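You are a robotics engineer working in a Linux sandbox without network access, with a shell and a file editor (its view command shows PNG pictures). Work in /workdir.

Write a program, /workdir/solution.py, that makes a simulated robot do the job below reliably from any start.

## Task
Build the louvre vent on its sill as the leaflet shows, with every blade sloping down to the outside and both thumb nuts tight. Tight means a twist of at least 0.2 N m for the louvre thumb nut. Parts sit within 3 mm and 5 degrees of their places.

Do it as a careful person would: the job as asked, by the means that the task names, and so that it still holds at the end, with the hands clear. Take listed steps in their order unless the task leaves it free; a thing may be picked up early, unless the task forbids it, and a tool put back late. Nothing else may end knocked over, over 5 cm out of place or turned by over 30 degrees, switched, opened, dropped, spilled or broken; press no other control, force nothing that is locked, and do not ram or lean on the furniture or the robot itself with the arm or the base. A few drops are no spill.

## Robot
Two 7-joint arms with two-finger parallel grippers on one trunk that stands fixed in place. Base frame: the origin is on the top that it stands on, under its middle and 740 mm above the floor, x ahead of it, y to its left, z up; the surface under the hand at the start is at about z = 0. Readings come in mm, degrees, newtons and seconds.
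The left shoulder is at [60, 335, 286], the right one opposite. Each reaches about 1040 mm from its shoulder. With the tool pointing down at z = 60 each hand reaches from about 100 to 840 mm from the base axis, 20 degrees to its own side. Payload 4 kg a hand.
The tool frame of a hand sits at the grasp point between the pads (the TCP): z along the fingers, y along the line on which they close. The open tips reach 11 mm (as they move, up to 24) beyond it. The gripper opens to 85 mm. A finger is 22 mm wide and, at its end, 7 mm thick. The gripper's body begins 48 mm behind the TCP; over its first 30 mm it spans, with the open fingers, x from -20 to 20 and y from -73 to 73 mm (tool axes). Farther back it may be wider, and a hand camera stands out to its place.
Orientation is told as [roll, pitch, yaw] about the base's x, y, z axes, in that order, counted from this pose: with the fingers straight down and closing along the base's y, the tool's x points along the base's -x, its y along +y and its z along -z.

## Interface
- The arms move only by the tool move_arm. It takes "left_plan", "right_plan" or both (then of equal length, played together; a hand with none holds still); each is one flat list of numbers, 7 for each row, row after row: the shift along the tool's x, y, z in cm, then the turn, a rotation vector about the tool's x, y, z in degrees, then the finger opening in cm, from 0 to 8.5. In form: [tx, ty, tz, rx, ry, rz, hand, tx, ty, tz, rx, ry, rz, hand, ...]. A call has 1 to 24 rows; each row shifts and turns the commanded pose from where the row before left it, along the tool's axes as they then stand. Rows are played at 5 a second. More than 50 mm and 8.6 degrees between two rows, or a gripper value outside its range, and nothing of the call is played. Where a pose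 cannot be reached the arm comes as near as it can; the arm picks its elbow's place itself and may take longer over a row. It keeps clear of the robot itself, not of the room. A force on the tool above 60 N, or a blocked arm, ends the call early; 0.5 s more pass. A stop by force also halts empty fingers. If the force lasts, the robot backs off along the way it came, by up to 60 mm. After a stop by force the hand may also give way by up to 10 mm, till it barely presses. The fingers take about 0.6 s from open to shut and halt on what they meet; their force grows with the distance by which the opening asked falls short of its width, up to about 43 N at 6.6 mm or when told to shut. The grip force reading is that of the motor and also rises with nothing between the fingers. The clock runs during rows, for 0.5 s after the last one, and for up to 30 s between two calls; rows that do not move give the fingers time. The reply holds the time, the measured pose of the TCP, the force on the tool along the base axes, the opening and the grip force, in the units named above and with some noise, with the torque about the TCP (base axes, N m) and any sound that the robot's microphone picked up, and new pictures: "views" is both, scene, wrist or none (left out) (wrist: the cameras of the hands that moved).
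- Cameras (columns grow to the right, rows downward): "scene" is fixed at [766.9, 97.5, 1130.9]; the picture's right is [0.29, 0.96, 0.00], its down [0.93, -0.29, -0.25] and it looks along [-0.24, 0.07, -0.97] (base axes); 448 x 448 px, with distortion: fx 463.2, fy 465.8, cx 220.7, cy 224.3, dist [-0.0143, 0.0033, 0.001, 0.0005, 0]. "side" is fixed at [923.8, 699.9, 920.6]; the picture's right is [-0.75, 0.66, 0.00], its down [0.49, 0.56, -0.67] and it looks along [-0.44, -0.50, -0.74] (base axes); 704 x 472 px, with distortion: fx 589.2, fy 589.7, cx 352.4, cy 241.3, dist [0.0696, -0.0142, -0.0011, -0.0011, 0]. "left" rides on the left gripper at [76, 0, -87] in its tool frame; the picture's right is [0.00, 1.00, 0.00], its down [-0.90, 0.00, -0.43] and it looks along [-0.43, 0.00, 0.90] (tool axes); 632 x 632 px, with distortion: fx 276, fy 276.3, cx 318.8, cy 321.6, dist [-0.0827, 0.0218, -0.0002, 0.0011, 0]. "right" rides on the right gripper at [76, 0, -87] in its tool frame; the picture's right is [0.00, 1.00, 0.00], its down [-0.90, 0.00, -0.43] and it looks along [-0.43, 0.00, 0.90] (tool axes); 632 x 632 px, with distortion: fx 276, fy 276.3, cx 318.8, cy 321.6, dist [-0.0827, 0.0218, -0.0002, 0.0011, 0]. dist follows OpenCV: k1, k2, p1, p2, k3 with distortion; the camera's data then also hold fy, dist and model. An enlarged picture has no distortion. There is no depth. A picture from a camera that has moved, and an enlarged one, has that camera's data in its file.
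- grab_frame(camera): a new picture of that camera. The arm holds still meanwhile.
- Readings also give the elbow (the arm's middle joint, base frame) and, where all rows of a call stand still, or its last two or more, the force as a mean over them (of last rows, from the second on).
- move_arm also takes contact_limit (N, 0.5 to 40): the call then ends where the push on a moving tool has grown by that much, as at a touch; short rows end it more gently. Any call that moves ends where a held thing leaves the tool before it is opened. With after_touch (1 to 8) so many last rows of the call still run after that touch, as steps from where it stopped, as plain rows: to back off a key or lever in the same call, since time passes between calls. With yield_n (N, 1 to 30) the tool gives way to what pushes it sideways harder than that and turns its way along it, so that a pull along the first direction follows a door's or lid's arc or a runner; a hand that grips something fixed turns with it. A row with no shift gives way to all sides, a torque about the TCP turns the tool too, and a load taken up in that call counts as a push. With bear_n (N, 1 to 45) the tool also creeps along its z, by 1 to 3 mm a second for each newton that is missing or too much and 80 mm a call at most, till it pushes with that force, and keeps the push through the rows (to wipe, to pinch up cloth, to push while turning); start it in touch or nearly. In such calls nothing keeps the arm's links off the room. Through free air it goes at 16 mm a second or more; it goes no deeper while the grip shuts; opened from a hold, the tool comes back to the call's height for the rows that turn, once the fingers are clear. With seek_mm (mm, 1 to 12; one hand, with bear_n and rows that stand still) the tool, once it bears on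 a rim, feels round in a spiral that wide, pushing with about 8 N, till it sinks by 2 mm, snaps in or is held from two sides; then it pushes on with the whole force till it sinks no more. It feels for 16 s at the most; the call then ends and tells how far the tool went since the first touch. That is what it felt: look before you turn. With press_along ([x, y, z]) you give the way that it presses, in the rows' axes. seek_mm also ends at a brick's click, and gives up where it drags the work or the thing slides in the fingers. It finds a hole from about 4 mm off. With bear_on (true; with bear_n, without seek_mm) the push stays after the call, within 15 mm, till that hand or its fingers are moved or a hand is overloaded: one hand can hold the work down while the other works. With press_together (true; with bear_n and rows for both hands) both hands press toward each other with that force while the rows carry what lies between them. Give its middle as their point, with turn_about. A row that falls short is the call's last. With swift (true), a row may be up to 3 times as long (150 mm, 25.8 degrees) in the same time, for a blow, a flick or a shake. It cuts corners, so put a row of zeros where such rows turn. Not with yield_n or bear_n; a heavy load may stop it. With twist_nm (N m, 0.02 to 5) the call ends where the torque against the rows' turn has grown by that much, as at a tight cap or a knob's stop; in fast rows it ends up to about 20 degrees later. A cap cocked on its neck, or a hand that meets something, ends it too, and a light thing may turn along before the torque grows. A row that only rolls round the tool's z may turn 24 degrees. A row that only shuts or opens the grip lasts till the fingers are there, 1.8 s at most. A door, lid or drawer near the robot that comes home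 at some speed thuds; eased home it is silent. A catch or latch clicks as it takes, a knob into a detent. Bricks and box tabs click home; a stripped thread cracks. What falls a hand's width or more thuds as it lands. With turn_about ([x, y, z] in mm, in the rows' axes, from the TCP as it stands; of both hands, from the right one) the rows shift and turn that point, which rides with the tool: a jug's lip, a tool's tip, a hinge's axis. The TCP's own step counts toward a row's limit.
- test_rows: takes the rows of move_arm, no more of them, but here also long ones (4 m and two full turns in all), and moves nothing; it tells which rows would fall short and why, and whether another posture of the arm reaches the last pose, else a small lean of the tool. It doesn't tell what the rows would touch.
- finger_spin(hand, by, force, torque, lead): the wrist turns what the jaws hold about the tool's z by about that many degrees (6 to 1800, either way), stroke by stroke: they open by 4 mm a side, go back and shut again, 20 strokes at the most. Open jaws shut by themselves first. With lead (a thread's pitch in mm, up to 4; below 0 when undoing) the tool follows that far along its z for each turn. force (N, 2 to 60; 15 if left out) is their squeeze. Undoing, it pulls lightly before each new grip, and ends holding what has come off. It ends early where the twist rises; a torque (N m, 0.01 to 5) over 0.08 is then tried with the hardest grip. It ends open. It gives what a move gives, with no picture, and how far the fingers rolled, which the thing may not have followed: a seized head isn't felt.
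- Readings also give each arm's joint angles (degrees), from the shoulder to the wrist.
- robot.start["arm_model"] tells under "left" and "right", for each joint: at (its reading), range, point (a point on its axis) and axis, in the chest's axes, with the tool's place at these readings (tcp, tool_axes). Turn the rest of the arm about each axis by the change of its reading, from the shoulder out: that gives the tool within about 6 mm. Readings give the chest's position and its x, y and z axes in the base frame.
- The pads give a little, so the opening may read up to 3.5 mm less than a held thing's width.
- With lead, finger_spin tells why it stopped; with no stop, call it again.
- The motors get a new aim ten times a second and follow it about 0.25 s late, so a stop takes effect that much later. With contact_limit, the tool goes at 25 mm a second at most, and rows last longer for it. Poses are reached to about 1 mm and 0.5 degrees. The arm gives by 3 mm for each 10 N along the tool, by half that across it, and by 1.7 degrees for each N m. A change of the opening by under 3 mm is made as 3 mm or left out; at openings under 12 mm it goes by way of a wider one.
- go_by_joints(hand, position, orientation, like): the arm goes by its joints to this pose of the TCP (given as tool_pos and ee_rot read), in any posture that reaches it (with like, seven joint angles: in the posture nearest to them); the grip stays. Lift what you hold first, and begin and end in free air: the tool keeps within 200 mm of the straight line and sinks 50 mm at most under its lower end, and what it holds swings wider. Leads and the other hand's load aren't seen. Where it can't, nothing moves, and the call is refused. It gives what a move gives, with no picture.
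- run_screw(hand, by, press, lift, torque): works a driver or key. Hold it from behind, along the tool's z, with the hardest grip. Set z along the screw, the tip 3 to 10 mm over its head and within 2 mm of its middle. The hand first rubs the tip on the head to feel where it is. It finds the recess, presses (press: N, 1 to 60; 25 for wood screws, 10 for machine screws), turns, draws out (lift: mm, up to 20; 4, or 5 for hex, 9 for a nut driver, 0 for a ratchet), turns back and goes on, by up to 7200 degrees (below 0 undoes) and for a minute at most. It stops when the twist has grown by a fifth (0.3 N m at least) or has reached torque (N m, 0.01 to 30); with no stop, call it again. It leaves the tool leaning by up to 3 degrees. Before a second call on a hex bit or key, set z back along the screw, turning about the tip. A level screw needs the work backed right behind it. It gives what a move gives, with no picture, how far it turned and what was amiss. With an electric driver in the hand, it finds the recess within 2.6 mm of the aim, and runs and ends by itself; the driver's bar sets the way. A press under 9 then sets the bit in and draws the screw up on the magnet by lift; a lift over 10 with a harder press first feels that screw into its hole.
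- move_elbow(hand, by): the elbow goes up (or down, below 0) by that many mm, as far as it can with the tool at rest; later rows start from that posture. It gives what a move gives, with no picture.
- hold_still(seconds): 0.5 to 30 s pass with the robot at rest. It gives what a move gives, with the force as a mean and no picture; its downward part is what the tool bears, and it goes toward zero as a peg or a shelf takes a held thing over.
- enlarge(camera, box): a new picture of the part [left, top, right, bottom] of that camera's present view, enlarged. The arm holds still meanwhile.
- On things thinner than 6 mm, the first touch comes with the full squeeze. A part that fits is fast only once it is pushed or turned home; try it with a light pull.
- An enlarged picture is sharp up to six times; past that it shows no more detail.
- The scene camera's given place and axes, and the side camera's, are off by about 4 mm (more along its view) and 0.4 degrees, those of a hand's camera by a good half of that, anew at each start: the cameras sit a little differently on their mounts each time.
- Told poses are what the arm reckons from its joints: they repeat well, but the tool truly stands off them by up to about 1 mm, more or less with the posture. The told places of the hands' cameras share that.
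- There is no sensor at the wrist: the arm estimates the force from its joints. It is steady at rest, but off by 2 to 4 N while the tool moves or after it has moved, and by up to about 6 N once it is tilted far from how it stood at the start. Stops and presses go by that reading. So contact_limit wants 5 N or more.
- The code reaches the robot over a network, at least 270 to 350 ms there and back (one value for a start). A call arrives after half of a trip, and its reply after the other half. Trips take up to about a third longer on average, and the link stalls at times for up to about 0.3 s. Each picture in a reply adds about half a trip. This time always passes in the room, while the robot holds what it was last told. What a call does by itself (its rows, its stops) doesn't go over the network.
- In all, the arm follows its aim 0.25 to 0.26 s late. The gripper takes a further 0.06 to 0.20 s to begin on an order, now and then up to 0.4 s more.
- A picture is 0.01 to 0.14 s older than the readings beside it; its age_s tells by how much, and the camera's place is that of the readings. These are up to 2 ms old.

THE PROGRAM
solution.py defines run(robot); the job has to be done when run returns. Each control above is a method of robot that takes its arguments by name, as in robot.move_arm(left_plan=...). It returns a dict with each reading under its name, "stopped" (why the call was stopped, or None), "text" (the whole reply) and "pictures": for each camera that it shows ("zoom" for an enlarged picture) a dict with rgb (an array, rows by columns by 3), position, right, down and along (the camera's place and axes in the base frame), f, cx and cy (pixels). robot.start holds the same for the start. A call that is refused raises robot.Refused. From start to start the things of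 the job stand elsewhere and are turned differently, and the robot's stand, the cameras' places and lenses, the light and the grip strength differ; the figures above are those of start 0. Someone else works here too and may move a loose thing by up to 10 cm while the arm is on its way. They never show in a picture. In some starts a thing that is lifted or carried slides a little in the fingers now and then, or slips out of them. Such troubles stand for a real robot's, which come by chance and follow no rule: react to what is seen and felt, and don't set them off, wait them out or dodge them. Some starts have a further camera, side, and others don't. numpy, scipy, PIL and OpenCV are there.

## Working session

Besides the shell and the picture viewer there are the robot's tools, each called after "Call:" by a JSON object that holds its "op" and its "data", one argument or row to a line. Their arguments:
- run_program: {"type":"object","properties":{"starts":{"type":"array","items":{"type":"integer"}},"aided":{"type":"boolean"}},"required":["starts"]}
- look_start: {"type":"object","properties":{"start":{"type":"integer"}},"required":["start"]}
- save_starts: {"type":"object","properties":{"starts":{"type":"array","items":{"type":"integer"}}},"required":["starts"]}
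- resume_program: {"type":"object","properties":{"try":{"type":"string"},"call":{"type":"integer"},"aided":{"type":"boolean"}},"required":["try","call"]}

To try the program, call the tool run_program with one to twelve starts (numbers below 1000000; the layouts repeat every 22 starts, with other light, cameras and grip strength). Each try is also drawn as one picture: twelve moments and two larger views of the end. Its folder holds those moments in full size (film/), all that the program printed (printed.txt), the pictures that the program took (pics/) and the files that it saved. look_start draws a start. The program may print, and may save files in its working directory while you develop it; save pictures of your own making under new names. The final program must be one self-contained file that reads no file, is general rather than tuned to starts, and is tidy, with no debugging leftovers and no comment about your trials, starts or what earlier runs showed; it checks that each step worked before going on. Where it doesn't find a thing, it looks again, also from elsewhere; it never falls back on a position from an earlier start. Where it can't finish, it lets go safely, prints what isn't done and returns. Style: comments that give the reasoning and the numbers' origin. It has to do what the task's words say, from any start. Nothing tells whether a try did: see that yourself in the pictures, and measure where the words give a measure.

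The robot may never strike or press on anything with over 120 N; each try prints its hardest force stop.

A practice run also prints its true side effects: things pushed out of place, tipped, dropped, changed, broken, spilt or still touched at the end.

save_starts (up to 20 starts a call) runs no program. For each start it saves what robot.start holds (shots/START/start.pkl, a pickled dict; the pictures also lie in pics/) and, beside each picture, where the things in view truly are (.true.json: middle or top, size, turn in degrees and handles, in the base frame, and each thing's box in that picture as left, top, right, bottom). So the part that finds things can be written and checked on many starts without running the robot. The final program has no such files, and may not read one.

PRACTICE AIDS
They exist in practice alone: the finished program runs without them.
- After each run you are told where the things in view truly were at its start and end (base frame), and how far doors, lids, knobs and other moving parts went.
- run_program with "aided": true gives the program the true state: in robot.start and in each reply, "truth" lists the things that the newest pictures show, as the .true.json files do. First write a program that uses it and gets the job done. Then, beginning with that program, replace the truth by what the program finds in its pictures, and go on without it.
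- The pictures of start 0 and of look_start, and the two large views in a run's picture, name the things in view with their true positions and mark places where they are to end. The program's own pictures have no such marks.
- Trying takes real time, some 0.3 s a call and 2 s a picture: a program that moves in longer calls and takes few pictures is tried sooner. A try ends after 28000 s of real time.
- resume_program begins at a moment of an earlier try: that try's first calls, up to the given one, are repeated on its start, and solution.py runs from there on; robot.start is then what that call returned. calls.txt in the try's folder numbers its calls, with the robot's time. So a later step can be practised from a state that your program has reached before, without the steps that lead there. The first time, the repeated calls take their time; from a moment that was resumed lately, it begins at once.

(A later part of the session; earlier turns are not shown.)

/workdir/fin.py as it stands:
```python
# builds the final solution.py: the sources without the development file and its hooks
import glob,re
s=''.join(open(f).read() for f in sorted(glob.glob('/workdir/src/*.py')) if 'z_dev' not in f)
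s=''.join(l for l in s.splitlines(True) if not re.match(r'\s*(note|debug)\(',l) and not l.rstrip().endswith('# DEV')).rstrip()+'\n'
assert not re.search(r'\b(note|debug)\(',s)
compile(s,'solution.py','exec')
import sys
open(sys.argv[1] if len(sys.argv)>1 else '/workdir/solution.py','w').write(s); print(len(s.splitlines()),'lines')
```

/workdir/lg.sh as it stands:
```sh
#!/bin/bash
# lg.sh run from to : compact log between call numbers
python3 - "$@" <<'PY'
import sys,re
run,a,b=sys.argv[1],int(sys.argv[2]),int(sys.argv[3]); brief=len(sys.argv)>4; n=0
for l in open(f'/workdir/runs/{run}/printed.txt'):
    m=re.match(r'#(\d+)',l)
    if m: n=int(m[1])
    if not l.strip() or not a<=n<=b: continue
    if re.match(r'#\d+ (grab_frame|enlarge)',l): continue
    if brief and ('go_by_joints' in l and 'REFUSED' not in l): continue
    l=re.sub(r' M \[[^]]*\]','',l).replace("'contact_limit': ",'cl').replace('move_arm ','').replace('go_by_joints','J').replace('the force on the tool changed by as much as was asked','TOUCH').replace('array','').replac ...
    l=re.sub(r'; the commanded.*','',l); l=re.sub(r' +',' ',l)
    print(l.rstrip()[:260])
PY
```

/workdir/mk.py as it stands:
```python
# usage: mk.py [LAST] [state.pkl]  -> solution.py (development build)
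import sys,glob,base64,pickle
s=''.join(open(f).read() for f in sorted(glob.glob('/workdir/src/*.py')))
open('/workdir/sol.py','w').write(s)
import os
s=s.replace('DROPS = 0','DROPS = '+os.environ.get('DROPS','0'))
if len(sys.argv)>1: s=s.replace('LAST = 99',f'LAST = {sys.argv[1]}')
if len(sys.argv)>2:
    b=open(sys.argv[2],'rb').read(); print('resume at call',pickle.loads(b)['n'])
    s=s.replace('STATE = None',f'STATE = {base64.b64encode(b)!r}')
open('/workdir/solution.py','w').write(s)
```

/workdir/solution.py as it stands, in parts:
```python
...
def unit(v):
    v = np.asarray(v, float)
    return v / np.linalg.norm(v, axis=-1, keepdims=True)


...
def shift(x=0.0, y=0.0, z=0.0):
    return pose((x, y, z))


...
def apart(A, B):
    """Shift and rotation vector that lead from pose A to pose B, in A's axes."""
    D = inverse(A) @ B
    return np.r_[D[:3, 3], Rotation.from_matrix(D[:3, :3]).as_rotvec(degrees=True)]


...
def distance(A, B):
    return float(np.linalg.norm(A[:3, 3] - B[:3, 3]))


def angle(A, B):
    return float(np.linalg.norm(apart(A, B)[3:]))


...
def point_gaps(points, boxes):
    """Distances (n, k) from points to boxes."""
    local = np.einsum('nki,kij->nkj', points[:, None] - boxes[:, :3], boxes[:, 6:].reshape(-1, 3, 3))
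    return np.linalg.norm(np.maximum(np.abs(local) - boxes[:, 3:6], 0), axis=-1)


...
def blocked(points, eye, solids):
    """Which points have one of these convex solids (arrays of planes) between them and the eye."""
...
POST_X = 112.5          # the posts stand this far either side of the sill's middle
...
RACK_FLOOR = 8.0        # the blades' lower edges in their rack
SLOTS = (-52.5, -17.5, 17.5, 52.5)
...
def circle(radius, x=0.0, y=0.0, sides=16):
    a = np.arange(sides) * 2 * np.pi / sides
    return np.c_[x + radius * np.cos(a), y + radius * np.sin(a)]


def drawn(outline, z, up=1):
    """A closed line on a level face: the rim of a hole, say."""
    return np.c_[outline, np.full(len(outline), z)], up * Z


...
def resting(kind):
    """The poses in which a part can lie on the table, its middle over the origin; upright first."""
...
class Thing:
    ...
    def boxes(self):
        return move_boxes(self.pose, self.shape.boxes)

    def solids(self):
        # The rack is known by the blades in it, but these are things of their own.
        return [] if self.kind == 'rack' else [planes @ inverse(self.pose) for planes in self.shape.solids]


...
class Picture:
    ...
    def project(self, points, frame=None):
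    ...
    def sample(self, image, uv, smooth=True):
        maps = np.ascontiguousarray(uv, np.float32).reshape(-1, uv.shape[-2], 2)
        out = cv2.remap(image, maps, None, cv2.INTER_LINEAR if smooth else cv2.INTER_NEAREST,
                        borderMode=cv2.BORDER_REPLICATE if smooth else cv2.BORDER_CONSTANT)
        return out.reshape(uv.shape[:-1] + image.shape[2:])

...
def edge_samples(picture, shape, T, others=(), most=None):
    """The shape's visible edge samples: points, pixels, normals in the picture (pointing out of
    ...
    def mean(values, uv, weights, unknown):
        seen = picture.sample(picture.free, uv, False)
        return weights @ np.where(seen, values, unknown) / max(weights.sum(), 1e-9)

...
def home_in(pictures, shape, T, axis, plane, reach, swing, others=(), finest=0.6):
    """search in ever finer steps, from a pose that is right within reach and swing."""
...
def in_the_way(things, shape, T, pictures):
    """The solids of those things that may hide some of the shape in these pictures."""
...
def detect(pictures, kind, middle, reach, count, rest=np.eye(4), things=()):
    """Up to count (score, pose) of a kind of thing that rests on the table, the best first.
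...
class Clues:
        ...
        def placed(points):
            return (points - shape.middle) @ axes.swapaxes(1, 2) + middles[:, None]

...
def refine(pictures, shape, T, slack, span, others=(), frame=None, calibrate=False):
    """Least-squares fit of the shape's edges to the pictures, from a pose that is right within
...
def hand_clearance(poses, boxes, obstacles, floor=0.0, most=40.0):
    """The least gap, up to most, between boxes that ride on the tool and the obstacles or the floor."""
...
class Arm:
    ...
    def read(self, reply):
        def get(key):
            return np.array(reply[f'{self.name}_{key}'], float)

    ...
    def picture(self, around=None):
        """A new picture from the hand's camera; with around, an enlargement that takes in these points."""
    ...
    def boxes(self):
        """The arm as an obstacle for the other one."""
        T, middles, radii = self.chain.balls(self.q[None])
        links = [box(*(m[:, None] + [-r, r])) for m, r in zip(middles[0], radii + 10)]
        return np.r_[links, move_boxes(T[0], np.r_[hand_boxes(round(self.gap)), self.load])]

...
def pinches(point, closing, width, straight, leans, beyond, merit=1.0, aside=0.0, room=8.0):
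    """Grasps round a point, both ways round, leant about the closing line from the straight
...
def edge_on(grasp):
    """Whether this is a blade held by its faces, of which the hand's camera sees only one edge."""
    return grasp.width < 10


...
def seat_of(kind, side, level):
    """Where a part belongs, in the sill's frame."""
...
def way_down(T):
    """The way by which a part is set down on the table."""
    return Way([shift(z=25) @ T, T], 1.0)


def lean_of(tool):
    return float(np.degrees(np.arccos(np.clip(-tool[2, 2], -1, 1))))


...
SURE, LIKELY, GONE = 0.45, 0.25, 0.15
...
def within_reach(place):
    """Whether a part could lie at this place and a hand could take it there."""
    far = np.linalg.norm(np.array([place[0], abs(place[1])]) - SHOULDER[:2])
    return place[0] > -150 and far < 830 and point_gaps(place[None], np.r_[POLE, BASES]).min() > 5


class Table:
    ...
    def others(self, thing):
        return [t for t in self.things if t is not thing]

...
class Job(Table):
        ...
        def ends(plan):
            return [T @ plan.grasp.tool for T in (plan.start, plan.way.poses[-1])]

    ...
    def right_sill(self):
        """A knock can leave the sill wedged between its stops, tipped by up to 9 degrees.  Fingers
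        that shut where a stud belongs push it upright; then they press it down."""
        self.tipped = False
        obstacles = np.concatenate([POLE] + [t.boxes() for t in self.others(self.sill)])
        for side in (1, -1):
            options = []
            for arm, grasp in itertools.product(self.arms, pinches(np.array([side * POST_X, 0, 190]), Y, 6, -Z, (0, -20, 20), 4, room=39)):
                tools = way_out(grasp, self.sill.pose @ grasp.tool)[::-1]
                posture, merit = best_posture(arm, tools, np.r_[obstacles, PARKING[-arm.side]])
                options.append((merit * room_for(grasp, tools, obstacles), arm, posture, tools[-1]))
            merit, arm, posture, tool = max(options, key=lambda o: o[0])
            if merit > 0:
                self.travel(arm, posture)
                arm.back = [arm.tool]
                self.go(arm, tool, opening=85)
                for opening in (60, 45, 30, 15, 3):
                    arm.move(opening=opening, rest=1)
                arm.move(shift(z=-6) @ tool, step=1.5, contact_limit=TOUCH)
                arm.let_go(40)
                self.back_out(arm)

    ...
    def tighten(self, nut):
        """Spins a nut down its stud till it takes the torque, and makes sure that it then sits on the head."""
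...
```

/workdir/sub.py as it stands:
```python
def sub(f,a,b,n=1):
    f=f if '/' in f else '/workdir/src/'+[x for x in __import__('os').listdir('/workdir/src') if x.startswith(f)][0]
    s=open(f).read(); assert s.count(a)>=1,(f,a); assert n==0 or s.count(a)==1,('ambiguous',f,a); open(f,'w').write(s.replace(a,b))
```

```bash
cd /workdir && cat src/z_dev.py | head -150
```

```text
# ---- development only
import pickle, time, traceback
np.set_printoptions(precision=2, suppress=True, linewidth=200)
def note(*what):
    if what[0] == 'STAGE':
        return save(what[1])
    if what[0] == 'STOP':
        return print('TRACE ' + traceback.format_exc()[-900:])
    print('   ', *[round(float(w), 2) if isinstance(w, (float, np.floating)) else w for w in what], flush=True)

class Logged:
    def __init__(s, robot):
        s.r, s.start, s.n, s.Refused = robot, robot.start, 0, robot.Refused
    def __getattr__(s, name):
        if name.startswith('_'): raise AttributeError(name)
        def call(**kw):
            try: o = getattr(s.r, name)(**kw)
            except s.Refused as e:
                print('REFUSED', name, str(e)[:60], {k: np.round(v).tolist() for k, v in kw.items() if k in ('like', 'position')}); raise
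            s.n += 1
            h = kw.get('hand') or kw.get('camera') or ('left' if 'left_plan' in kw else 'right')
            extra = {k: v for k, v in kw.items() if k not in ('hand', 'camera', 'left_plan', 'right_plan', 'position', 'orientation', 'like', 'box', 'press_along')}
            if name == 'go_by_joints': extra['dq'] = round(np.abs(np.array(kw['like']) - o[h + '_joint angles']).max())
            if name in ('grab_frame', 'enlarge'): print(f'#{s.n} {name} {h}')
            else:
                more = o['text'].split('chest axes')[-1].split('\n')[1:] + [l for l in o['text'].split('\n') if 'sound' in l]
                print(f"#{s.n} {o['time_s']:.0f}s {name} {h}", extra, o[h + '_tool_pos'], o[h + '_ee_rot'], 'F', o[h + '_ft_force'], 'M', o[h + '_moment'], 'gap', o[h + '_finger_gap'], o[h + '_grip_force'], ' | '.join(l[:110] for l in more), flush=True)
            return o
        return call

def debug(pictures, kind, T, others=()):
    for k, picture in enumerate(pictures):
        im = picture.rgb[..., ::-1].astype(np.uint8).copy()
        for u, v in edge_samples(picture, SHAPES[kind], T, others)[1]:
            if abs(u) < 2000 and abs(v) < 2000: cv2.circle(im, (int(round(u)), int(round(v))), 1, (0, 0, 255), -1)
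        cv2.imwrite(f'fit_{ROBOT.n:03d}_{k}_{kind.split()[-1]}.jpg', im)

def save(job):
    robot = job.robot
    for a in job.arms: a.lens.rgb = a.lens.free = None; a.lens.cache = {}
    state = dict(n=robot.n, job={k: v for k, v in vars(job).items() if k not in ('robot', 'arms', 'things', 'loose', 'sill', 'missing', 'fitted', 'failed', 'hold')},
                 arms=[{**{k: v for k, v in vars(a).items() if k not in ('chain', 'lens', 'robot', 'reply')}, 'chain': vars(a.chain), 'lens': vars(a.lens)} for a in job.arms],
                 things=[(t.kind, t.pose, t in job.loose) for t in job.things], missing=[(t.kind, t.pose) for t in job.missing],
                 fitted=[job.things.index(t) for t in job.fitted])
    pickle.dump(state, open(f'state_{robot.n:03d}.pkl', 'wb'))
    print(f'=== fitted {len(job.fitted)} at call {robot.n}', flush=True)

def restore(robot, state):
    def make(cls, d):
        o = cls.__new__(cls); o.__dict__.update(d); return o
    job = make(Job, state['job']); job.robot = robot; robot.n = state['n']; job.failed = []; vars(job).setdefault('slots', []); vars(job).setdefault('tipped', False)
    job.arms = [make(Arm, {**a, 'chain': make(Chain, a['chain']), 'lens': make(Picture, a['lens']), 'robot': robot}) for a in state['arms']]
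    job.things = [Thing(k, T) for k, T, _ in state['things']]
    job.loose = [t for t, s in zip(job.things, state['things']) if s[2]]
    job.missing = [Thing(*m) for m in state['missing']]
    job.fitted = [job.things[k] for k in state['fitted']]
    job.sill = next(t for t in job.things if t.kind == 'sill')
    return job

STATE = None
LAST = 99
final_run, final_advance, final_withdraw = run, Job.advance, Job.withdraw

def advance(self):
    if len(self.fitted) >= LAST: raise KeyboardInterrupt
    final_advance(self)
Job.advance = advance

DROPS = 0
final_pick, final_survey = Job.pick, Job.survey

def let_fall(job, part, plan):
    arm, rnd, kind = plan.arm, job.dice, part.kind
    h = rnd.uniform(55, 110); arm.move(shift(z=h) @ arm.aim, contact_limit=GUARD)
    if kind == 'blade':
        T = shift(*rnd.uniform(-25, 25, 2)) @ pose(arm.aim[:3, 3]) @ turn(Z, rnd.uniform(-25, 25)) @ pose(-arm.aim[:3, 3]) @ arm.aim @ turn(X, rnd.uniform(-15, 15))
        options = [T]
    else:
        a = {'nut': 58, 'channel': 20, 'head': 12}.get(kind, 55)
        options = [arm.aim @ turn(Y, s * a) for s in rnd.permutation([1, -1])] + [arm.aim @ turn(X, 35 * s) for s in (1, -1)]
    boxes = np.r_[hand_boxes(plan.grasp.opening), arm.load]
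    for T in options:
        if hand_clearance(line_of([arm.aim, T], 10), boxes, np.r_[job.obstacles(), BASES]).min() > 5 and lean_of(T) < 70:
            arm.back.append(arm.aim); arm.move(T, contact_limit=GUARD); break
    part.pose = arm.tool @ inverse(plan.grasp.tool); job.missing.append(part); arm.let_go(plan.grasp.opening + 10)
    raise Slipped(f'DEV dropped the {kind} from {h:.0f} at {part.middle().round()}')

def pick(self, part, plan):
    final_pick(self, part, plan)
    if part.kind in getattr(self, 'victims', ()):
        self.victims.remove(part.kind); let_fall(self, part, plan)
Job.pick = pick

def survey(self):
    final_survey(self)
    if not DROPS: return
    self.dice = np.random.default_rng(int(abs(self.robot.start['left_tool_pos'][0]) * 10) + DROPS)
    for kind in ['nut', self.dice.choice(['grey holder', 'black holder']), self.dice.choice(['channel', 'channel', 'head'])]:
        kind = str(kind); self.victims = [kind]
        ways = [Way([self.sill.pose @ T for T in w.poses], w.merit) for w in ways_to(*next(s for s in STEPS if s[0] == kind))]
        options = [(t, next(self.plans(t, [t.pose], [way_down(t.pose)], True), None)) for t in self.loose if t.kind == kind]
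        options = [o for o in options if o[1]]
        if not options: continue
        part, plan = options[self.dice.integers(len(options))]; setback = False
        for k in range(8):
            note('STAGE', self)
            try:
                if k == 0: self.carry(part, plan, False)
                elif setback or part in self.missing: setback = False; self.regroup()
                elif lean_of(part.pose @ turn(X, 180)) < 3 and part.pose[2, 3] < 3 or kind == 'channel' and abs(part.pose[2, 2]) > 0.998:
                    print(f'DEV {kind} stands at {part.middle().round()}'); break
                else:
                    plan = self.relay(part, ways)
                    print(f'DEV {kind} lies {part.middle().round()} z-axis {part.pose[:3, 2].round(2)}; relay {plan and (round(plan.merit, 2), plan.grasp.width)}')
                    if not plan: break
                    self.carry(part, plan, False)
            except Trouble as trouble:
                print(f'setback: {trouble}'); setback = True
    self.victims = ['blade']
Job.survey = survey

def run(robot):
    import builtins
    t0 = time.time(); said = []
    def tee(*a, **k):
        if a and isinstance(a[0], str) and not a[0].startswith(('#', '   ', '===')): said.append(f'[{robot.n}] ' + a[0][:900 if a[0].startswith('TRACE') else 130])
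        builtins.print(*a, **k)
    globals()['print'] = tee
    robot = globals()['ROBOT'] = Logged(robot)
    try:
        if STATE:
            import base64
            job = restore(robot, pickle.loads(base64.b64decode(STATE))); job.carry_on(); job.withdraw()
        else:
            final_run(robot)
    except KeyboardInterrupt:
        pass
    except Exception:
        traceback.print_exc(); said.append(traceback.format_exc()[-600:])
    builtins.print(' ' * 2600)
    builtins.print('\n'.join(said), 'wall', round(time.time() - t0), 'cpu', round(time.process_time()), 'MB', __import__('resource').getrusage(0).ru_maxrss // 1024)
```

```bash
cd /workdir && ./lg.sh 031_start894 110 124; echo; ./lg.sh 027_start667 120 132; echo; grep -h "left the tool" runs/0{21,22,26,27,31}_*/printed.txt | grep "^#" | sed -E 's/ M \[[^]]*\]//; s/; the commanded.*//' | cut -c1-190
```

```text
#110 546s right {cl14} [578.8,-365.8,255.8] [0.4,11.4,89.9] F [-0.5,0.8,-2.3] gap 56.4 0.1
=== fitted 0 at call 110
 PLAN ('grey holder',1,0) grey holder True right 0.57 lean 40.0 40.0 [ 580. -380. 20.]
#111 550s J right {'dq': 0} [561.9,-367.5,282.2] [7.4,-13.1,88.0] F [0.0,0.1,-2.4] gap 56.4 0.1
#112 552s J right {'dq': 1} [579.7,-384.0,263.9] [0.2,-40.0,90.0] F [-2.7,1.9,-1.5] gap 56.4 0.1
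 locate grey holder 0.72 1.0 [-0.79 -0.2 0. 0. 0. -0.1 ]
#114 561s right {cl14} [579.9,-385.6,86.9] [-0.2,-40.1,89.9] F [-2.8,0.6,-1.5] gap 56.4 0.0
 locate grey holder 0.74 1.0 [ 0.44 0.44 0. -0. 0. -0.11]
#116 565s right {cl14} [578.0,-384.2,31.2] [-0.1,-40.1,89.8] F [-1.1,0.6,-0.4] gap 56.4 0.0
#117 567s right {} [578.0,-384.3,31.5] [-0.1,-40.1,89.8] F [-1.1,0.5,-0.4] gap 40.0 25.1
#118 577s right {cl14} [578.9,-384.5,265.4] [-0.2,-40.0,89.9] F [-3.0,1.3,-4.8] gap 40.0 23.5
#119 579s J right {'dq': 41} [536.4,-238.8,272.7] [-0.4,-40.7,102.1] F [-2.1,7.4,-3.1] gap 31.6 0.1 heard: thud | stopped (right hand): the held thing left the tool
#120 580s right {} [539.3,-247.2,271.1] [-0.3,-40.3,101.2] F [-2.5,1.0,-3.0] gap 56.4 0.1 heard: thud,thud
setback: it slipped out of the right hand
=== fitted 0 at call 120
#121 584s J right {'dq': 2} [473.2,-234.8,292.9] [-0.2,8.0,180.0] F [-0.1,0.5,-2.8] gap 56.4 0.1
#123 593s J right {'dq': 0} [536.0,-124.2,277.3] [-24.1,-6.1,-0.4] F [-0.5,0.2,0.0] gap 56.4 0.2

 frame 0.93 [ 0.03 0.52 0.39 -0.01 0.01 -0. ]
 seated grey holder 0.58 0.97 [-0.08 0.29 1.28 -0.26 -0.31 -0.35]
=== fitted 4 at call 120
 PLAN ('black holder',-1,1) black holder True right 0.3 lean 30.0 30.0 [ 244.72 -159.58 20. ]
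#121 407s J right {'dq': 4} [337.0,-59.7,315.3] [3.8,17.1,136.0] F [-1.9,-0.8,1.8] gap 56.3 0.0
#122 411s J right {'dq': 0} [246.0,-158.1,265.8] [0.2,29.9,47.8] F [0.1,0.6,2.7] gap 56.3 0.0
 locate black holder 0.68 0.94 [ 1.37 -0.1 -0. 0. 0. -0.43]
#124 419s right {cl14} [248.2,-158.7,88.6] [-0.1,30.0,47.3] F [-1.1,-0.8,3.6] gap 56.3 0.1
 locate black holder 0.74 0.91 [ 0.48 -0.25 -0. 0. -0. 0.19]
#126 423s right {cl14} [248.5,-157.9,32.9] [-0.2,30.0,47.4] F [-0.4,-1.3,4.3] gap 56.3 0.0
#127 424s right {} [248.5,-157.7,33.2] [-0.1,29.9,47.4] F [-0.4,-1.4,4.5] gap 39.9 31.2
#128 430s right {cl14} [248.7,-157.5,165.9] [-0.1,29.9,47.3] F [-0.7,0.3,2.4] gap 29.7 0.0 stopped in row 5 (right hand): the held thing left the tool
#129 432s right {} [248.9,-157.3,165.9] [-0.1,29.9,47.4] F [-1.2,0.4,2.1] gap 56.0 0.1 heard: thud
setback: it slipped out of the right hand
=== fitted 4 at call 129
#130 436s right {cl14} [248.7,-158.2,266.3] [-0.1,29.8,47.4] F [0.7,0.1,2.0] gap 56.0 0.1
#131 443s J right {'dq': 5} [251.5,-194.8,319.7] [8.2,-17.5,158.0] F [-0.6,1.1,0.6] gap 56.0 0.0
#132 450s J right {'dq': 0} [246.2,-221.7,293.1] [-0.1,7.8,-90.0] F [1.3,0.4,2.7] gap 56.0 0.0

#102 360s move_arm right {'contact_limit': 14} [289.7, 10.2, 139.6] [0.0, 0.0, -116.9] F [-1.9, -0.2, 0.1] gap 0.0 25.6 stopped in row 3 (right hand): the held thing left the tool
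#272 1014s move_arm left {'contact_limit': 14} [540.6, 419.4, 352.4] [-0.3, 15.0, 135.1] F [2.6, 1.5, -1.9] gap 34.7 0.0 heard: thud | stopped in row 2 (left hand): the held thing left the t
#390 1404s move_arm right {'contact_limit': 14} [693.1, -265.5, 67.5] [0.8, 0.1, -90.1] F [1.6, -0.5, -1.4] gap 18.7 0.0 stopped in row 2 (right hand): the held thing left the tool
#404 1312s move_arm left {'contact_limit': 14} [330.3, 522.8, 85.7] [-0.1, 0.2, 163.3] F [-0.1, -0.9, -2.1] gap 41.7 0.1 stopped in row 3 (left hand): the held thing left the tool
#65 244s move_arm left {'contact_limit': 14} [105.1, -239.0, 84.6] [-0.3, -35.0, -123.1] F [0.3, 1.0, 0.8] gap 29.6 0.0 stopped in row 2 (left hand): the held thing left the tool
#536 2010s move_arm left {'contact_limit': 14} [113.2, -102.9, 216.6] [0.3, 0.2, 132.8] F [1.0, 0.3, -2.3] gap 36.8 0.1 stopped in row 3 (left hand): the held thing left the tool
#635 2397s move_arm right {'contact_limit': 14} [625.7, -373.5, 49.6] [-0.3, 0.5, -179.8] F [-0.1, 1.6, -0.4] gap 18.4 0.0 stopped in row 1 (right hand): the held thing left the tool
#475 1567s move_arm right {'contact_limit': 14} [569.6, -411.9, 52.1] [-0.2, -0.2, 90.4] F [0.9, 1.2, -1.7] gap 18.9 0.0 stopped in row 1 (right hand): the held thing left the tool
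#352 1076s move_arm right {'contact_limit': 14} [490.2, -258.9, 199.4] [-0.2, -0.1, 125.8] F [0.2, 0.4, -2.6] gap 36.8 0.2 stopped in row 2 (right hand): the held thing left the tool
#414 1288s move_arm right {'contact_limit': 14} [537.9, -271.4, 48.0] [0.0, 0.3, -179.8] F [0.5, -2.1, 1.1] gap 18.9 0.0 stopped in row 1 (right hand): the held thing left the tool
#128 430s move_arm right {'contact_limit': 14} [248.7, -157.5, 165.9] [-0.1, 29.9, 47.3] F [-0.7, 0.3, 2.4] gap 29.7 0.0 stopped in row 5 (right hand): the held thing left the tool
#377 1228s move_arm left {'contact_limit': 14} [394.1, 255.8, 328.2] [0.2, 0.0, -114.6] F [2.3, -0.1, -1.3] gap 36.9 0.1 heard: thud | stopped in row 7 (left hand): the held thing left the t
#524 1841s move_arm left {'contact_limit': 14} [538.0, 239.2, 69.8] [-0.1, 0.0, 179.5] F [3.6, 0.7, -1.4] gap 41.6 0.2 stopped in row 2 (left hand): the held thing left the tool
#553 1967s move_arm left {'contact_limit': 14} [539.0, 239.0, 182.3] [0.1, -0.2, 178.4] F [3.3, 0.9, -1.5] gap 44.4 0.0 heard: thud | stopped in row 6 (left hand): the held thing left the to
#603 2151s move_arm left {'contact_limit': 14} [505.1, 329.2, 219.4] [0.1, -30.4, -120.3] F [1.9, -0.8, 1.9] gap 18.4 0.0 heard: thud | stopped in row 2 (left hand): the held thing left the 
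#119 579s go_by_joints right {'dq': 41} [536.4, -238.8, 272.7] [-0.4, -40.7, 102.1] F [-2.1, 7.4, -3.1] gap 31.6 0.1 heard: thud | stopped (right hand): the held thing left the tool
```

```bash
cd /workdir && cp -r src src_bak_0050 && python3 fin.py && awk '{ if (length($0) > 130) n++ } END { print n " lines over 130" }' solution.py && grep -n "DEV\|open(\|pickle" solution.py; python3 - <<'E'
import ast,re
s=open('/workdir/solution.py').read(); t=ast.parse(s)
names=[n.name for n in ast.walk(t) if isinstance(n,(ast.FunctionDef,ast.ClassDef))]
names+=[x.id for n in t.body if isinstance(n,ast.Assign) for tt in n.targets for x in ast.walk(tt) if isinstance(x,ast.Name)]
print('unused:',[n for n in set(names) if len(re.findall(r'\b'+n+r'\b',s))<2])
for n in ast.walk(t):
    if isinstance(n,ast.FunctionDef):
        st={x.id for x in ast.walk(n) if isinstance(x,ast.Name) and isinstance(x.ctx,ast.Store)}|{a.arg for a in n.args.args}
        ld={x.id for x in ast.walk(n) if isinstance(x,ast.Name) and isinstance(x.ctx,ast.Load)}
        u=st-ld-{'_','self'}
        if u: print(n.name,u)
attrs={x.attr for x in ast.walk(t) if isinstance(x,ast.Attribute) and isinstance(x.ctx,ast.Store)}-{x.attr for x in ast.walk(t) if isinstance(x,ast.Attribute) and isinstance(x.ctx,ast.Load)}
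print('attrs never read',attrs)
E
free -m; df -h /workdir | tail -1
```

```text
2335 lines
9 lines over 130
unused: ['fit_holder', 'fit_channel', 'fit_blade', 'fit_head', 'fit_nut']
proposals {'score'}
find_leaflet {'plane', 'score'}
__init__ {'points'}
attrs never read {'moment', 'force'}
               total        used        free      shared  buff/cache   available
Mem:            3984         348        3677          13         165        3636
Swap:              0           0           0
/dev/vda        252G  6.0G   76G   8% /
```

```bash
cd /workdir && awk 'length($0) > 125 {print FILENAME": "FNR": "length($0)": "$0}' src/[a-g]_*.py; cat sub.py; grep -n "\.force\|\.moment" src/*.py t*.py | head
```

```text
src/b_shapes.py: 146: 130:                   [np.array(list(itertools.product(range(-88, 89, 16), ys, [RACK_FLOOR + 45]))) for ys in (SLOTS, (-35, 0, 35))]),
src/b_shapes.py: 152: 126:                  [drawn(circle(3.4, sides=12), 16), drawn(circle(3.4, sides=12), 1, -1), drawn(circle(4.3, sides=12), 0, -1)],
src/c_vision.py: 127: 132:                     edge = 0.7 * cv2.dilate(edge, cv2.getStructuringElement(cv2.MORPH_CROSS, (3, 3))) + 0.3 * cv2.blur(edge, (3, 3))
src/c_vision.py: 320: 144:                 points, uv, normals = edge_samples(picture, thing.shape, thing.pose, in_the_way(things, thing.shape, thing.pose, [picture]))[:3]
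src/c_vision.py: 352: 127:         colour = picture.sample(cv2.GaussianBlur(self.colour, (0, 0), 0.5 * tolerance), picture.project(placed(points)), False)
src/c_vision.py: 382: 127:         shared = (unit(ends.mean(2) - other) * unit(others.mean(1))).sum(-1) > (unit(others[:, 0]) * unit(others[:, 1])).sum(1)
src/c_vision.py: 445: 126:             kin = np.linalg.norm(np.c_[middles[order] - middles[order[0]], reaches - reaches[0]], axis=1) < 0.4 * shape.radius
src/c_vision.py: 520: 129:     (left, top), (right, bottom) = (np.maximum(limit, 0).astype(int) for limit in (at.min((0, 1, 2)) - 4, at.max((0, 1, 2)) + 5))
src/e_plan.py: 73: 126:             return pinches(x * X + 6 * Z, Y, 52, -Z, [lean], 3.5 - abs(lean) / 6.5, (1 - abs(x) / 100) * (1 - abs(lean) / 40))
src/e_plan.py: 112: 130:         return [Way([T @ turn(Z, yaw) for T in (shift(0, y, 10) @ over, over, seat)], 1.0) for yaw in (0, 180) for y in (-75, 75)]
src/f_job.py: 93: 129:         clear = np.array([not blocked(target[None], eye, [s for t in self.things if point_gaps(target[None], t.boxes()).min() > 5
src/f_job.py: 99: 129:             fresh = np.array([300 - 3 * lean_of(T) for T in poses]) - np.abs(q[:, 6]) / 10 + self.random.uniform(0, whim, len(q))
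src/f_job.py: 185: 130:         note('calibration', arm.name, [round(f[0], 2) for f in fits], apart(np.eye(4), self.sill.pose), apart(np.eye(4), arm.fix))
src/f_job.py: 196: 132:         score, T = home_in(pictures, part.shape, part.pose, Z, (X, Y), reach, turns * np.degrees(reach / part.shape.radius), others)
src/f_job.py: 199: 128:         if score > LIKELY and share > 0.6 or score > SURE and len(pictures) > 1 or part.faint and score > GONE and share > 0.45:
src/f_job.py: 238: 128:             found = [f for rest in resting(part.kind) for f in detect(pictures, part.kind, middle, reach, 2, rest, self.things)]
src/f_job.py: 241: 128:             note('hunt', part.kind, [(round(s, 2), carry(T, part.shape.middle).round().tolist()) for s, T in found if s > 0.15])
src/f_job.py: 246: 138:                 if score > least and within_reach(place) and not any(k == part.kind and np.linalg.norm(place - p) < 25 for k, p in tried):
src/f_job.py: 263: 127:         askew.append(home_in(pictures, shape, refine(pictures, shape, guess, (2,) * 6, 3, others)[0], Z, (X, Y), 1, 0, others))
src/g_build.py: 3: 126: STEPS = [step for level in range(4) for step in (('grey holder', 1, level), ('black holder', -1, level), ('blade', 0, level))]
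src/g_build.py: 55: 131:             fits = [refine(pictures, shape, tool @ self.seems, (3, 0.5, 2, 0.3, 3, 0.3), span, fingers, tool) for span in (0.8, 4)]
src/g_build.py: 90: 127:             if any(plan.arm is old.arm and all(distance(A, B) < 15 and angle(A, B) < 12 for A, B in zip(ends(plan), ends(old)))
src/g_build.py: 117: 127:         return [T for T in poses if hand_clearance(T[None], part.shape.boxes, around, -np.inf)[0] > (2 if spot is None else 8)]
src/g_build.py: 157: 128:                 aside = [way_down(T)._replace(merit=0.9 ** k) for k, spot in enumerate([None] * (other.kind == 'blade') + spots)
src/g_build.py: 261: 131:         if fitting and (np.abs(apart(np.eye(4), slide)) > ((2, 2, 3, 2, 2, 2) if edge_on(grasp) else (15, 4, 12, 4, 20, 4))).any():
src/g_build.py: 409: 182:         note('PLAN', step, part.kind, fitting, plan.arm.name, plan.merit, 'lean', lean_of(plan.start @ plan.grasp.tool), lean_of(plan.way.poses[-1] @ plan.grasp.tool), part.middle())
src/g_build.py: 424: 139:             for arm, grasp in itertools.product(self.arms, pinches(np.array([side * POST_X, 0, 190]), Y, 6, -Z, (0, -20, 20), 4, room=39)):
src/g_build.py: 514: 139:                     self.tighten(min(self.fitted[-2:], key=lambda t: distance(t.pose, self.sill.pose @ seat_of('nut', self.twists[0], 0))))
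src/g_build.py: 533: 132:         parts = [f'{kind} {level + 1}' if kind[-6:] in ('holder', 'blade') else kind for kind, _, level in STEPS[len(self.fitted):]]
def sub(f,a,b,n=1):
    f=f if '/' in f else '/workdir/src/'+[x for x in __import__('os').listdir('/workdir/src') if x.startswith(f)][0]
    s=open(f).read(); assert s.count(a)>=1,(f,a); assert n==0 or s.count(a)==1,('ambiguous',f,a); open(f,'w').write(s.replace(a,b))
src/d_arm.py:156:        self.q, self.force, self.moment = get('joint angles'), get('ft_force'), get('moment')
```

```bash
cd /workdir && python3 - <<'E'
from sub import sub
sub('d_',"""        self.q, self.force, self.moment = get('joint angles'), get('ft_force'), get('moment')
        self.gap = float(get('finger_gap'))
""","""        self.q, self.gap = get('joint angles'), float(get('finger_gap'))
""")
sub('b_',"""                  [np.array(list(itertools.product(range(-88, 89, 16), ys, [RACK_FLOOR + 45]))) for ys in (SLOTS, (-35, 0, 35))]),""",
"""                  [np.array(list(itertools.product(range(-88, 89, 16), ys, [RACK_FLOOR + 45])))
                   for ys in (SLOTS, (-35, 0, 35))]),""")
sub('b_',"""                 [drawn(circle(3.4, sides=12), 16), drawn(circle(3.4, sides=12), 1, -1), drawn(circle(4.3, sides=12), 0, -1)],""",
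"""                 [drawn(circle(r, sides=12), z, up) for r, z, up in ((3.4, 16, 1), (3.4, 1, -1), (4.3, 0, -1))],""")
sub('c_',"""                    edge = 0.7 * cv2.dilate(edge, cv2.getStructuringElement(cv2.MORPH_CROSS, (3, 3))) + 0.3 * cv2.blur(edge, (3, 3))""",
"""                    cross = cv2.getStructuringElement(cv2.MORPH_CROSS, (3, 3))
                    edge = 0.7 * cv2.dilate(edge, cross) + 0.3 * cv2.blur(edge, (3, 3))""")
sub('c_',"""                points, uv, normals = edge_samples(picture, thing.shape, thing.pose, in_the_way(things, thing.shape, thing.pose, [picture]))[:3]""",
"""                others = in_the_way(things, thing.shape, thing.pose, [picture])
                uv, normals = edge_samples(picture, thing.shape, thing.pose, others)[1:3]""")
sub('c_',"""        colour = picture.sample(cv2.GaussianBlur(self.colour, (0, 0), 0.5 * tolerance), picture.project(placed(points)), False)""",
"""        blurred = cv2.GaussianBlur(self.colour, (0, 0), 0.5 * tolerance)
        colour = picture.sample(blurred, picture.project(placed(points)), False)""")
sub('c_',"""        shared = (unit(ends.mean(2) - other) * unit(others.mean(1))).sum(-1) > (unit(others[:, 0]) * unit(others[:, 1])).sum(1)
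        lines.append(ends[shared])""",
"""        stretch = (unit(others[:, 0]) * unit(others[:, 1])).sum(1)
        lines.append(ends[(unit(ends.mean(2) - other) * unit(others.mean(1))).sum(-1) > stretch])""")
sub('c_',"""            kin = np.linalg.norm(np.c_[middles[order] - middles[order[0]], reaches - reaches[0]], axis=1) < 0.4 * shape.radius""",
"""            unlike = np.c_[middles[order] - middles[order[0]], reaches - reaches[0]]
            kin = np.linalg.norm(unlike, axis=1) < 0.4 * shape.radius""")
sub('c_',"""    (left, top), (right, bottom) = (np.maximum(limit, 0).astype(int) for limit in (at.min((0, 1, 2)) - 4, at.max((0, 1, 2)) + 5))""",
"""    (left, top), (right, bottom) = np.maximum([at.min((0, 1, 2)) - 4, at.max((0, 1, 2)) + 5], 0).astype(int)""")
sub('e_',"""            return pinches(x * X + 6 * Z, Y, 52, -Z, [lean], 3.5 - abs(lean) / 6.5, (1 - abs(x) / 100) * (1 - abs(lean) / 40))""",
"""            merit = (1 - abs(x) / 100) * (1 - abs(lean) / 40)
            return pinches(x * X + 6 * Z, Y, 52, -Z, [lean], 3.5 - abs(lean) / 6.5, merit)""")
sub('e_',"""for T in (shift(0, y, 10) @ over, over, seat)], 1.0) for yaw in (0, 180) for y in (-75, 75)]""",
"""for T in (shift(0, y, 10) @ over, over, seat)], 1.0)
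                for yaw in (0, 180) for y in (-75, 75)]""")
sub('f_',"""        clear = np.array([not blocked(target[None], eye, [s for t in self.things if point_gaps(target[None], t.boxes()).min() > 5
                                                         for s in t.solids()])[0] for eye in eyes])""",
"""        solids = [s for t in self.things if point_gaps(target[None], t.boxes()).min() > 5 for s in t.solids()]
        clear = np.array([not blocked(target[None], eye, solids)[0] for eye in eyes])""")
sub('f_',"""            fresh = np.array([300 - 3 * lean_of(T) for T in poses]) - np.abs(q[:, 6]) / 10 + self.random.uniform(0, whim, len(q))""",
"""            fresh = np.array([300 - 3 * lean_of(T) for T in poses]) - np.abs(q[:, 6]) / 10
            fresh += self.random.uniform(0, whim, len(q))""")
sub('f_',"""        score, T = home_in(pictures, part.shape, part.pose, Z, (X, Y), reach, turns * np.degrees(reach / part.shape.radius), others)""",
"""        swing = turns * np.degrees(reach / part.shape.radius)
        score, T = home_in(pictures, part.shape, part.pose, Z, (X, Y), reach, swing, others)""")
sub('f_',"""        if score > LIKELY and share > 0.6 or score > SURE and len(pictures) > 1 or part.faint and score > GONE and share > 0.45:""",
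"""        if (score > LIKELY and share > 0.6 or score > SURE and len(pictures) > 1
                or part.faint and score > GONE and share > 0.45):""")
sub('f_',"""            found = [f for rest in resting(part.kind) for f in detect(pictures, part.kind, middle, reach, 2, rest, self.things)]""",
"""            found = [f for rest in resting(part.kind)
                     for f in detect(pictures, part.kind, middle, reach, 2, rest, self.things)]""")
sub('f_',"""                if score > least and within_reach(place) and not any(k == part.kind and np.linalg.norm(place - p) < 25 for k, p in tried):""",
"""                new = not any(kind == part.kind and np.linalg.norm(place - p) < 25 for kind, p in tried)
                if score > least and within_reach(place) and new:""")
sub('f_',"""        askew.append(home_in(pictures, shape, refine(pictures, shape, guess, (2,) * 6, 3, others)[0], Z, (X, Y), 1, 0, others))""",
"""        guessed = refine(pictures, shape, guess, (2,) * 6, 3, others)[0]
        askew.append(home_in(pictures, shape, guessed, Z, (X, Y), 1, 0, others))""")
sub('g_',"""STEPS = [step for level in range(4) for step in (('grey holder', 1, level), ('black holder', -1, level), ('blade', 0, level))]""",
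"""# The leaflet's steps: the kind of part, at which post (0: between them), and how many holders up.
STEPS = [(kind, side, level) for level in range(4) for kind, side in (('grey holder', 1), ('black holder', -1), ('blade', 0))]""".replace("for level in range(4) for kind","for level in range(4)\n         for kind"))
sub('g_',"""            fits = [refine(pictures, shape, tool @ self.seems, (3, 0.5, 2, 0.3, 3, 0.3), span, fingers, tool) for span in (0.8, 4)]""",
"""            fits = [refine(pictures, shape, tool @ self.seems, (3, 0.5, 2, 0.3, 3, 0.3), span, fingers, tool)
                    for span in (0.8, 4)]""")
sub('g_',"""            if any(plan.arm is old.arm and all(distance(A, B) < 15 and angle(A, B) < 12 for A, B in zip(ends(plan), ends(old)))
                   for old in self.failed):""",
"""            if any(all(distance(A, B) < 15 and angle(A, B) < 12 for A, B in zip(ends(plan), ends(old)))
                   for old in self.failed if old.arm is plan.arm):""")
sub('g_',"""        return [T for T in poses if hand_clearance(T[None], part.shape.boxes, around, -np.inf)[0] > (2 if spot is None else 8)]""",
"""        least = 2 if spot is None else 8
        return [T for T in poses if hand_clearance(T[None], part.shape.boxes, around, -np.inf)[0] > least]""")
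sub('g_',"""                aside = [way_down(T)._replace(merit=0.9 ** k) for k, spot in enumerate([None] * (other.kind == 'blade') + spots)
""","""                aside = [way_down(T)._replace(merit=0.9 ** k)
                         for k, spot in enumerate([None] * (other.kind == 'blade') + spots)
""")
sub('g_',"""        if fitting and (np.abs(apart(np.eye(4), slide)) > ((2, 2, 3, 2, 2, 2) if edge_on(grasp) else (15, 4, 12, 4, 20, 4))).any():""",
"""        most = (2, 2, 3, 2, 2, 2) if edge_on(grasp) else (15, 4, 12, 4, 20, 4)
        if fitting and (np.abs(apart(np.eye(4), slide)) > most).any():""")
sub('g_',"""            options = []
            for arm, grasp in itertools.product(self.arms, pinches(np.array([side * POST_X, 0, 190]), Y, 6, -Z, (0, -20, 20), 4, room=39)):""",
"""            options, grasps = [], pinches(np.array([side * POST_X, 0, 190]), Y, 6, -Z, (0, -20, 20), 4, room=39)
            for arm, grasp in itertools.product(self.arms, grasps):""")
sub('g_',"""                    self.tighten(min(self.fitted[-2:], key=lambda t: distance(t.pose, self.sill.pose @ seat_of('nut', self.twists[0], 0))))""",
"""                    seat = self.sill.pose @ seat_of('nut', self.twists[0], 0)
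                    self.tighten(min(self.fitted[-2:], key=lambda nut: distance(nut.pose, seat)))""")
sub('g_',"""        parts = [f'{kind} {level + 1}' if kind[-6:] in ('holder', 'blade') else kind for kind, _, level in STEPS[len(self.fitted):]]""",
"""        parts = [f'{kind} {level + 1}' if kind.endswith(('holder', 'blade')) else kind
                 for kind, _, level in STEPS[len(self.fitted):]]""")
E
python3 fin.py && awk 'length($0) > 122 {print FNR": "length($0)": "$0}' solution.py; sed -n '/^STEPS/,+3p' solution.py; cat t9.py t14.py t41.py | head -120
```

```text
2355 lines
906: 123:     profile = picture.sample(picture.smooth(max(0.6, 0.8 * step), np.s_[top:bottom, left:right]), at - (left, top)).mean(0)
974: 123: PARKING = {s: np.r_[column(60, s * 330, 56, (230, 770)), [box((0, 170), (s * 370, s * 730), (300, 770))]] for s in (1, -1)}
1211: 125:                                 orientation=Rotation.from_matrix(goal[:3, :3] @ DOWN).as_euler('xyz', degrees=True).tolist())
1376: 125:                     for g in pinches(x * X + 22.5 * Z, Z, 45, -Y, [lean], 1.2, 0.4 - abs(x) / 400 - abs(lean) / 400, room=5)]
1517: 123:             choices += [(-grasp.merit * ways[w].merit * (1 - (first / 100) ** 2), 0, a, s, g, w) for a in range(len(arms))]
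1749: 125:             scores = [match(p, part.shape, part.pose, near, 1.5 / p.scale(part.middle()) + 1, others).max() for p in pictures
1799: 124:         fits = [home_in(pictures, shape, T, Z, (X, Y), 14, 0 if spins_freely(part.kind, T) else 180, others) for T in rests]
1879: 125:                                  for across, out, degrees in itertools.product((-12, 0, 12), (0, 12, 24), range(-20, 21, 5)))
2015: 123:             if stopped and hand_clearance(arm.tool[None], np.r_[hand_boxes(round(arm.gap)), arm.load], (), CEILING)[0] < 0:
2061: 124:         error, share = refine([picture], joined(built), picture.bias, (1, 1, 1, 0.15, 0.15, 0.15), 2, others, picture.frame)
2121: 124:         arm.move(shift(z=-hand_clearance(arm.tool[None], arm.load, (), most=np.inf)[0] - 2) @ arm.tool, contact_limit=TOUCH)
2261: 123:             for part in [t for t in self.missing if t.kind == kind and np.linalg.norm((t.middle() - middle)[:2]) < 50][:1]:
STEPS = [(kind, side, level) for level in range(4)
         for kind, side in (('grey holder', 1), ('black holder', -1), ('blade', 0))]
STEPS += [('channel', 1, 0), ('channel', -1, 0), ('head', 0, 0), ('nut', 1, 0), ('nut', -1, 0)]
GUARD = 14      # N: ends a move through what should be free air; the reading itself is off by up to 6
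import sys,time
from data import *; from sol import *
from t5 import Fake
np.set_printoptions(precision=0,suppress=True,linewidth=170)
fixed=pickle.load(open('fixed.pkl','rb'))
fixed[6]['sill']=shift(228,88)@turn(Z,45); fixed[7]['leaflet']=fixed[6]['leaflet']
def world(i):
    s,Tr=load(i); S=fixed[i]['sill']; parts=[]
    for t in Tr:
        c=t['centre']; T=shift(c[0],c[1])@turn(Z,t['yaw']); n=t['name']
        if 'holder' in n:
            side=np.sign(carry(inverse(S),c)[0]); parts.append(Thing('grey holder' if side>0 else 'black holder',T@shift(5.5*side)))
        elif 'blade' in n: parts.append(Thing('blade',T@shift(z=8)))
        elif 'channel' in n: parts.append(Thing('channel',T))
        elif 'head' in n: parts.append(Thing('head',T))
        elif 'nut' in n: parts.append(Thing('nut',T))
    bl=[p for p in parts if p.kind=='blade']
    R=pose(np.mean([b.pose[:3,3] for b in bl],0)*[1,1,0],bl[0].pose[:3,:3])
    return s,S,parts,[Thing('sill',S),Thing('leaflet',fixed[i]['leaflet']),Thing('rack',R)]

def make_job(i):
    s,S,parts,fx=world(i); job=Job(Fake(s)); job.things=fx+parts; job.loose=list(parts); job.sill=fx[0]; job.floor=CEILING
    hull = ConvexHull([t.middle()[:2] for t in job.things]).equations
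    grid = np.array(list(itertools.product(range(0, 900, 20), range(-600, 600, 20), [0.0])))
    job.spots = grid[(grid[:, :2] @ hull[:, :2].T + hull[:, 2]).max(1) < 0]
    return job
if __name__=='__main__':
  for i in map(int,sys.argv[1:]):
    job=make_job(i); out=[]; t0=time.time(); n=0
    while len(job.fitted)<16 and n<30:
        step=STEPS[len(job.fitted)]; n+=1
        ways=[Way([job.sill.pose@T for T in w.poses],w.merit) for w in ways_to(*step)]
        try: part,pl,f=job.choose(step[0],ways)
        except Trouble as e:
            out.append(step[0][:5]+':XXXX'); c=[t for t in job.loose if t.kind==step[0]]
            if not c: break
            job.accept(c[0]); continue
        out.append(f'{"" if f else "RELAY-"}{part.kind[:3]}:{pl.arm.name[0]}{pl.merit:.2f}/{lean_of(pl.way.poses[-1]@pl.grasp.tool):.0f}')
        if f: job.accept(part)
        else: part.pose=pl.way.poses[-1]
    print(i,' '.join(out),round(time.time()-t0),flush=True)
import sys
from data import *; import sol; from sol import *
class F: pass
def job_of(path):
    f=F(); return restore(f,pickle.load(open(path,'rb')))
def ways_of(job):
    step=STEPS[len(job.fitted)]
    return step,[Way([job.sill.pose@T for T in w.poses],w.merit) for w in ways_to(*step)]
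if __name__=='__main__':
    job=job_of('runs/019_start201/state_378.pkl')
    step,ways=ways_of(job)
    part,pl,f=job.choose(step[0],ways)
    print(pl.pick,pl.place)
    a=pl.arm; a.q=pl.pick; a.gap=4.4; a.load=held_boxes(part.shape,pl.grasp); job.remove(part)
    o=job.other_arm(a); o.q=best_posture(o,[PARKED[o.side]],POLE)[0]
    qs=route(a,pl.place,np.r_[job.obstacles(),o.boxes()],job.random,job.floor)
    for q in qs: print(q, a.chain.forward(q[None])[0][0][:3,3])
    for q in np.linspace(pl.pick,qs[0],9): T=a.chain.forward(q[None])[0][0]; print(T[:3,3],lean_of(T))
# fuzz: dropped parts, ideal execution
from t14 import *
import time,glob,re,collections
def states(run):
    out={}
    for f in sorted(glob.glob(f'runs/{run}/state_*.pkl')):
        s=pickle.load(open(f,'rb'))
        if not s['missing']: out.setdefault(len(s['fitted']),f)
    return out
RUNS=['027_start661','027_start662','027_start664','027_start665','027_start667','027_start668','027_start669','027_start670','027_start672','027_start673','026_start440','026_start446','026_start454','026_start457','026_start460','026_start443','026_start451']
def on_table(job,p): return np.linalg.norm(job.spots[:,:2]-p[:2],axis=1).min()<60
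def case(kind,seed):
    r=np.random.default_rng(seed)
    while True:
        run=RUNS[r.integers(len(RUNS))]; st=states(run)
        ks=[k for k in st if k<17 and STEPS[k][0].endswith(kind)]
        if ks: break
    k=ks[r.integers(len(ks))]; job=job_of(st[k]); kind=STEPS[k][0]
    step,ways=ways_of(job)
    try: part,plan,fit=job.choose(kind,ways)
    except Trouble: return None
    if not fit: return None
    job.remove(part)
    obst=np.concatenate([POLE,BASES]+[t.boxes() for t in job.things])
    rs=resting(kind)
    for _ in range(500):
        T=rs[r.integers(1,len(rs))] if len(rs)>1 else rs[0]
        sd={'channel':90,'head':25,'blade':90}.get(kind,55)
        T=pose(np.r_[part.middle()[:2]+r.normal(0,sd,2),0])@turn(Z,r.uniform(0,360) if kind!='head' else apart(np.eye(4),part.pose)[5]+r.normal(0,15))@T
        if hand_clearance(T[None],part.shape.boxes,obst,-np.inf)[0]>1: break
    else: return None
    part.pose=T; job.add(part)
    # the others of its kind are used up first; only this one matters
    for t in [t for t in job.loose if t.kind==kind and t is not part]: job.loose.remove(t)
    return run,k,job,part,ways
def solve(job,part,ways,verbose=False):
    log=[]
    for n in range(7):
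        try: p,plan,fit=job.choose(part.kind,ways)
        except Trouble as e: return False,log
        log.append((p.kind[:5],round(plan.merit,2),plan.grasp.width))
        if fit: return True,log
        job.remove(p); p.pose=plan.way.poses[-1]; job.add(p)
    return False,log
if __name__=='__main__':
    kind=sys.argv[1]; c=collections.Counter()
    for seed in (range(int(sys.argv[2]),int(sys.argv[3])) if len(sys.argv)==4 and int(sys.argv[3])>int(sys.argv[2])+5 else map(int,sys.argv[2:])):
        x=case(kind,seed)
        if not x: continue
        run,k,job,part,ways=x; m=part.middle().round(); down=(-part.pose[2,:3]).round(); t=time.process_time()
        ok,log=solve(job,part,ways); c[ok]+=1
        print(seed,run,k,'OK ' if ok else 'BAD',m,down,'tbl' if on_table(job,m) else 'off?',log,round(time.process_time()-t),flush=True)
    print(c)
```

```bash
cd /workdir && python3 mk.py && python3 t9.py 3 && python3 fin.py && cat t18.py | head -40; ls runs/032_start887/pics | head -5; ls runs/032_start887/pics | wc -l
```

```text
3 RELAY-gre:r0.59/10 gre:r0.35/40 RELAY-bla:r0.42/5 bla:l0.47/40 bla:l0.63/35 gre:r0.30/45 bla:r0.28/30 bla:l0.63/35 gre:r0.65/45 bla:l0.35/25 bla:l0.63/35 gre:r0.84/0 bla:r0.40/20 bla:l0.67/35 cha:l0.33/0 cha:r0.32/0 hea:r0.53/0 nut:r1.00/0 16
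2355 lines
from t14 import *
from mont import mont
import os,re
def pics_by_call(run):
    """my call number -> picture name"""
    calls=[int(m[1]) for l in open(f'runs/{run}/printed.txt') if (m:=re.match(r'#(\d+) (grab_frame|enlarge)',l))]
    names=sorted((f[:-4] for f in os.listdir(f'runs/{run}/pics') if f.endswith('.png') and not f.startswith('000')),key=lambda n:int(n.split('_')[0]))
    assert len(calls)==len(names),(len(calls),len(names))
    return dict(zip(calls,names))
def draw(p,sh,T,others=(),col=(0,0,255),im=None):
    im=p.rgb[...,::-1].copy() if im is None else im
    for u,v in edge_samples(p,sh,T,others)[1]:
        if abs(u)<3000 and abs(v)<3000: cv2.circle(im,(int(round(u)),int(round(v))),1,col,-1)
    return im
def pic(run,job,n,armname=None):
    name=pics_by_call(run)[n]
    if armname is None:
        for l in open(f'runs/{run}/printed.txt'):
            if l.startswith(f'#{n} '): armname=l.split()[2]
    arm=job.arms[armname=='right']
    return Picture(runpic(run,name),arm.wood,arm.fix)
if __name__=='__main__':
    run='021_start254'; job=job_of(f'runs/{run}/state_384.pkl')
    b=[t for t in job.loose if t.kind=='blade'][0]
    ims=[]
    for n in (387,389):
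        p=pic(run,job,n); 
        s,T=home_in([p],b.shape,b.pose,Z,(X,Y),4,2); print(s,apart(b.pose,T))
        print([round(float(x),2) for x in match(p,b.shape,b.pose,np.outer(np.arange(-6,7),b.pose[:3,0]),0.5)])
        ims.append(draw(p,b.shape,b.pose))
    mont(ims,2,'v/n1.jpg',700)
750_left.json
750_left.png
752_left.json
752_left.png
754_left.json
114
```

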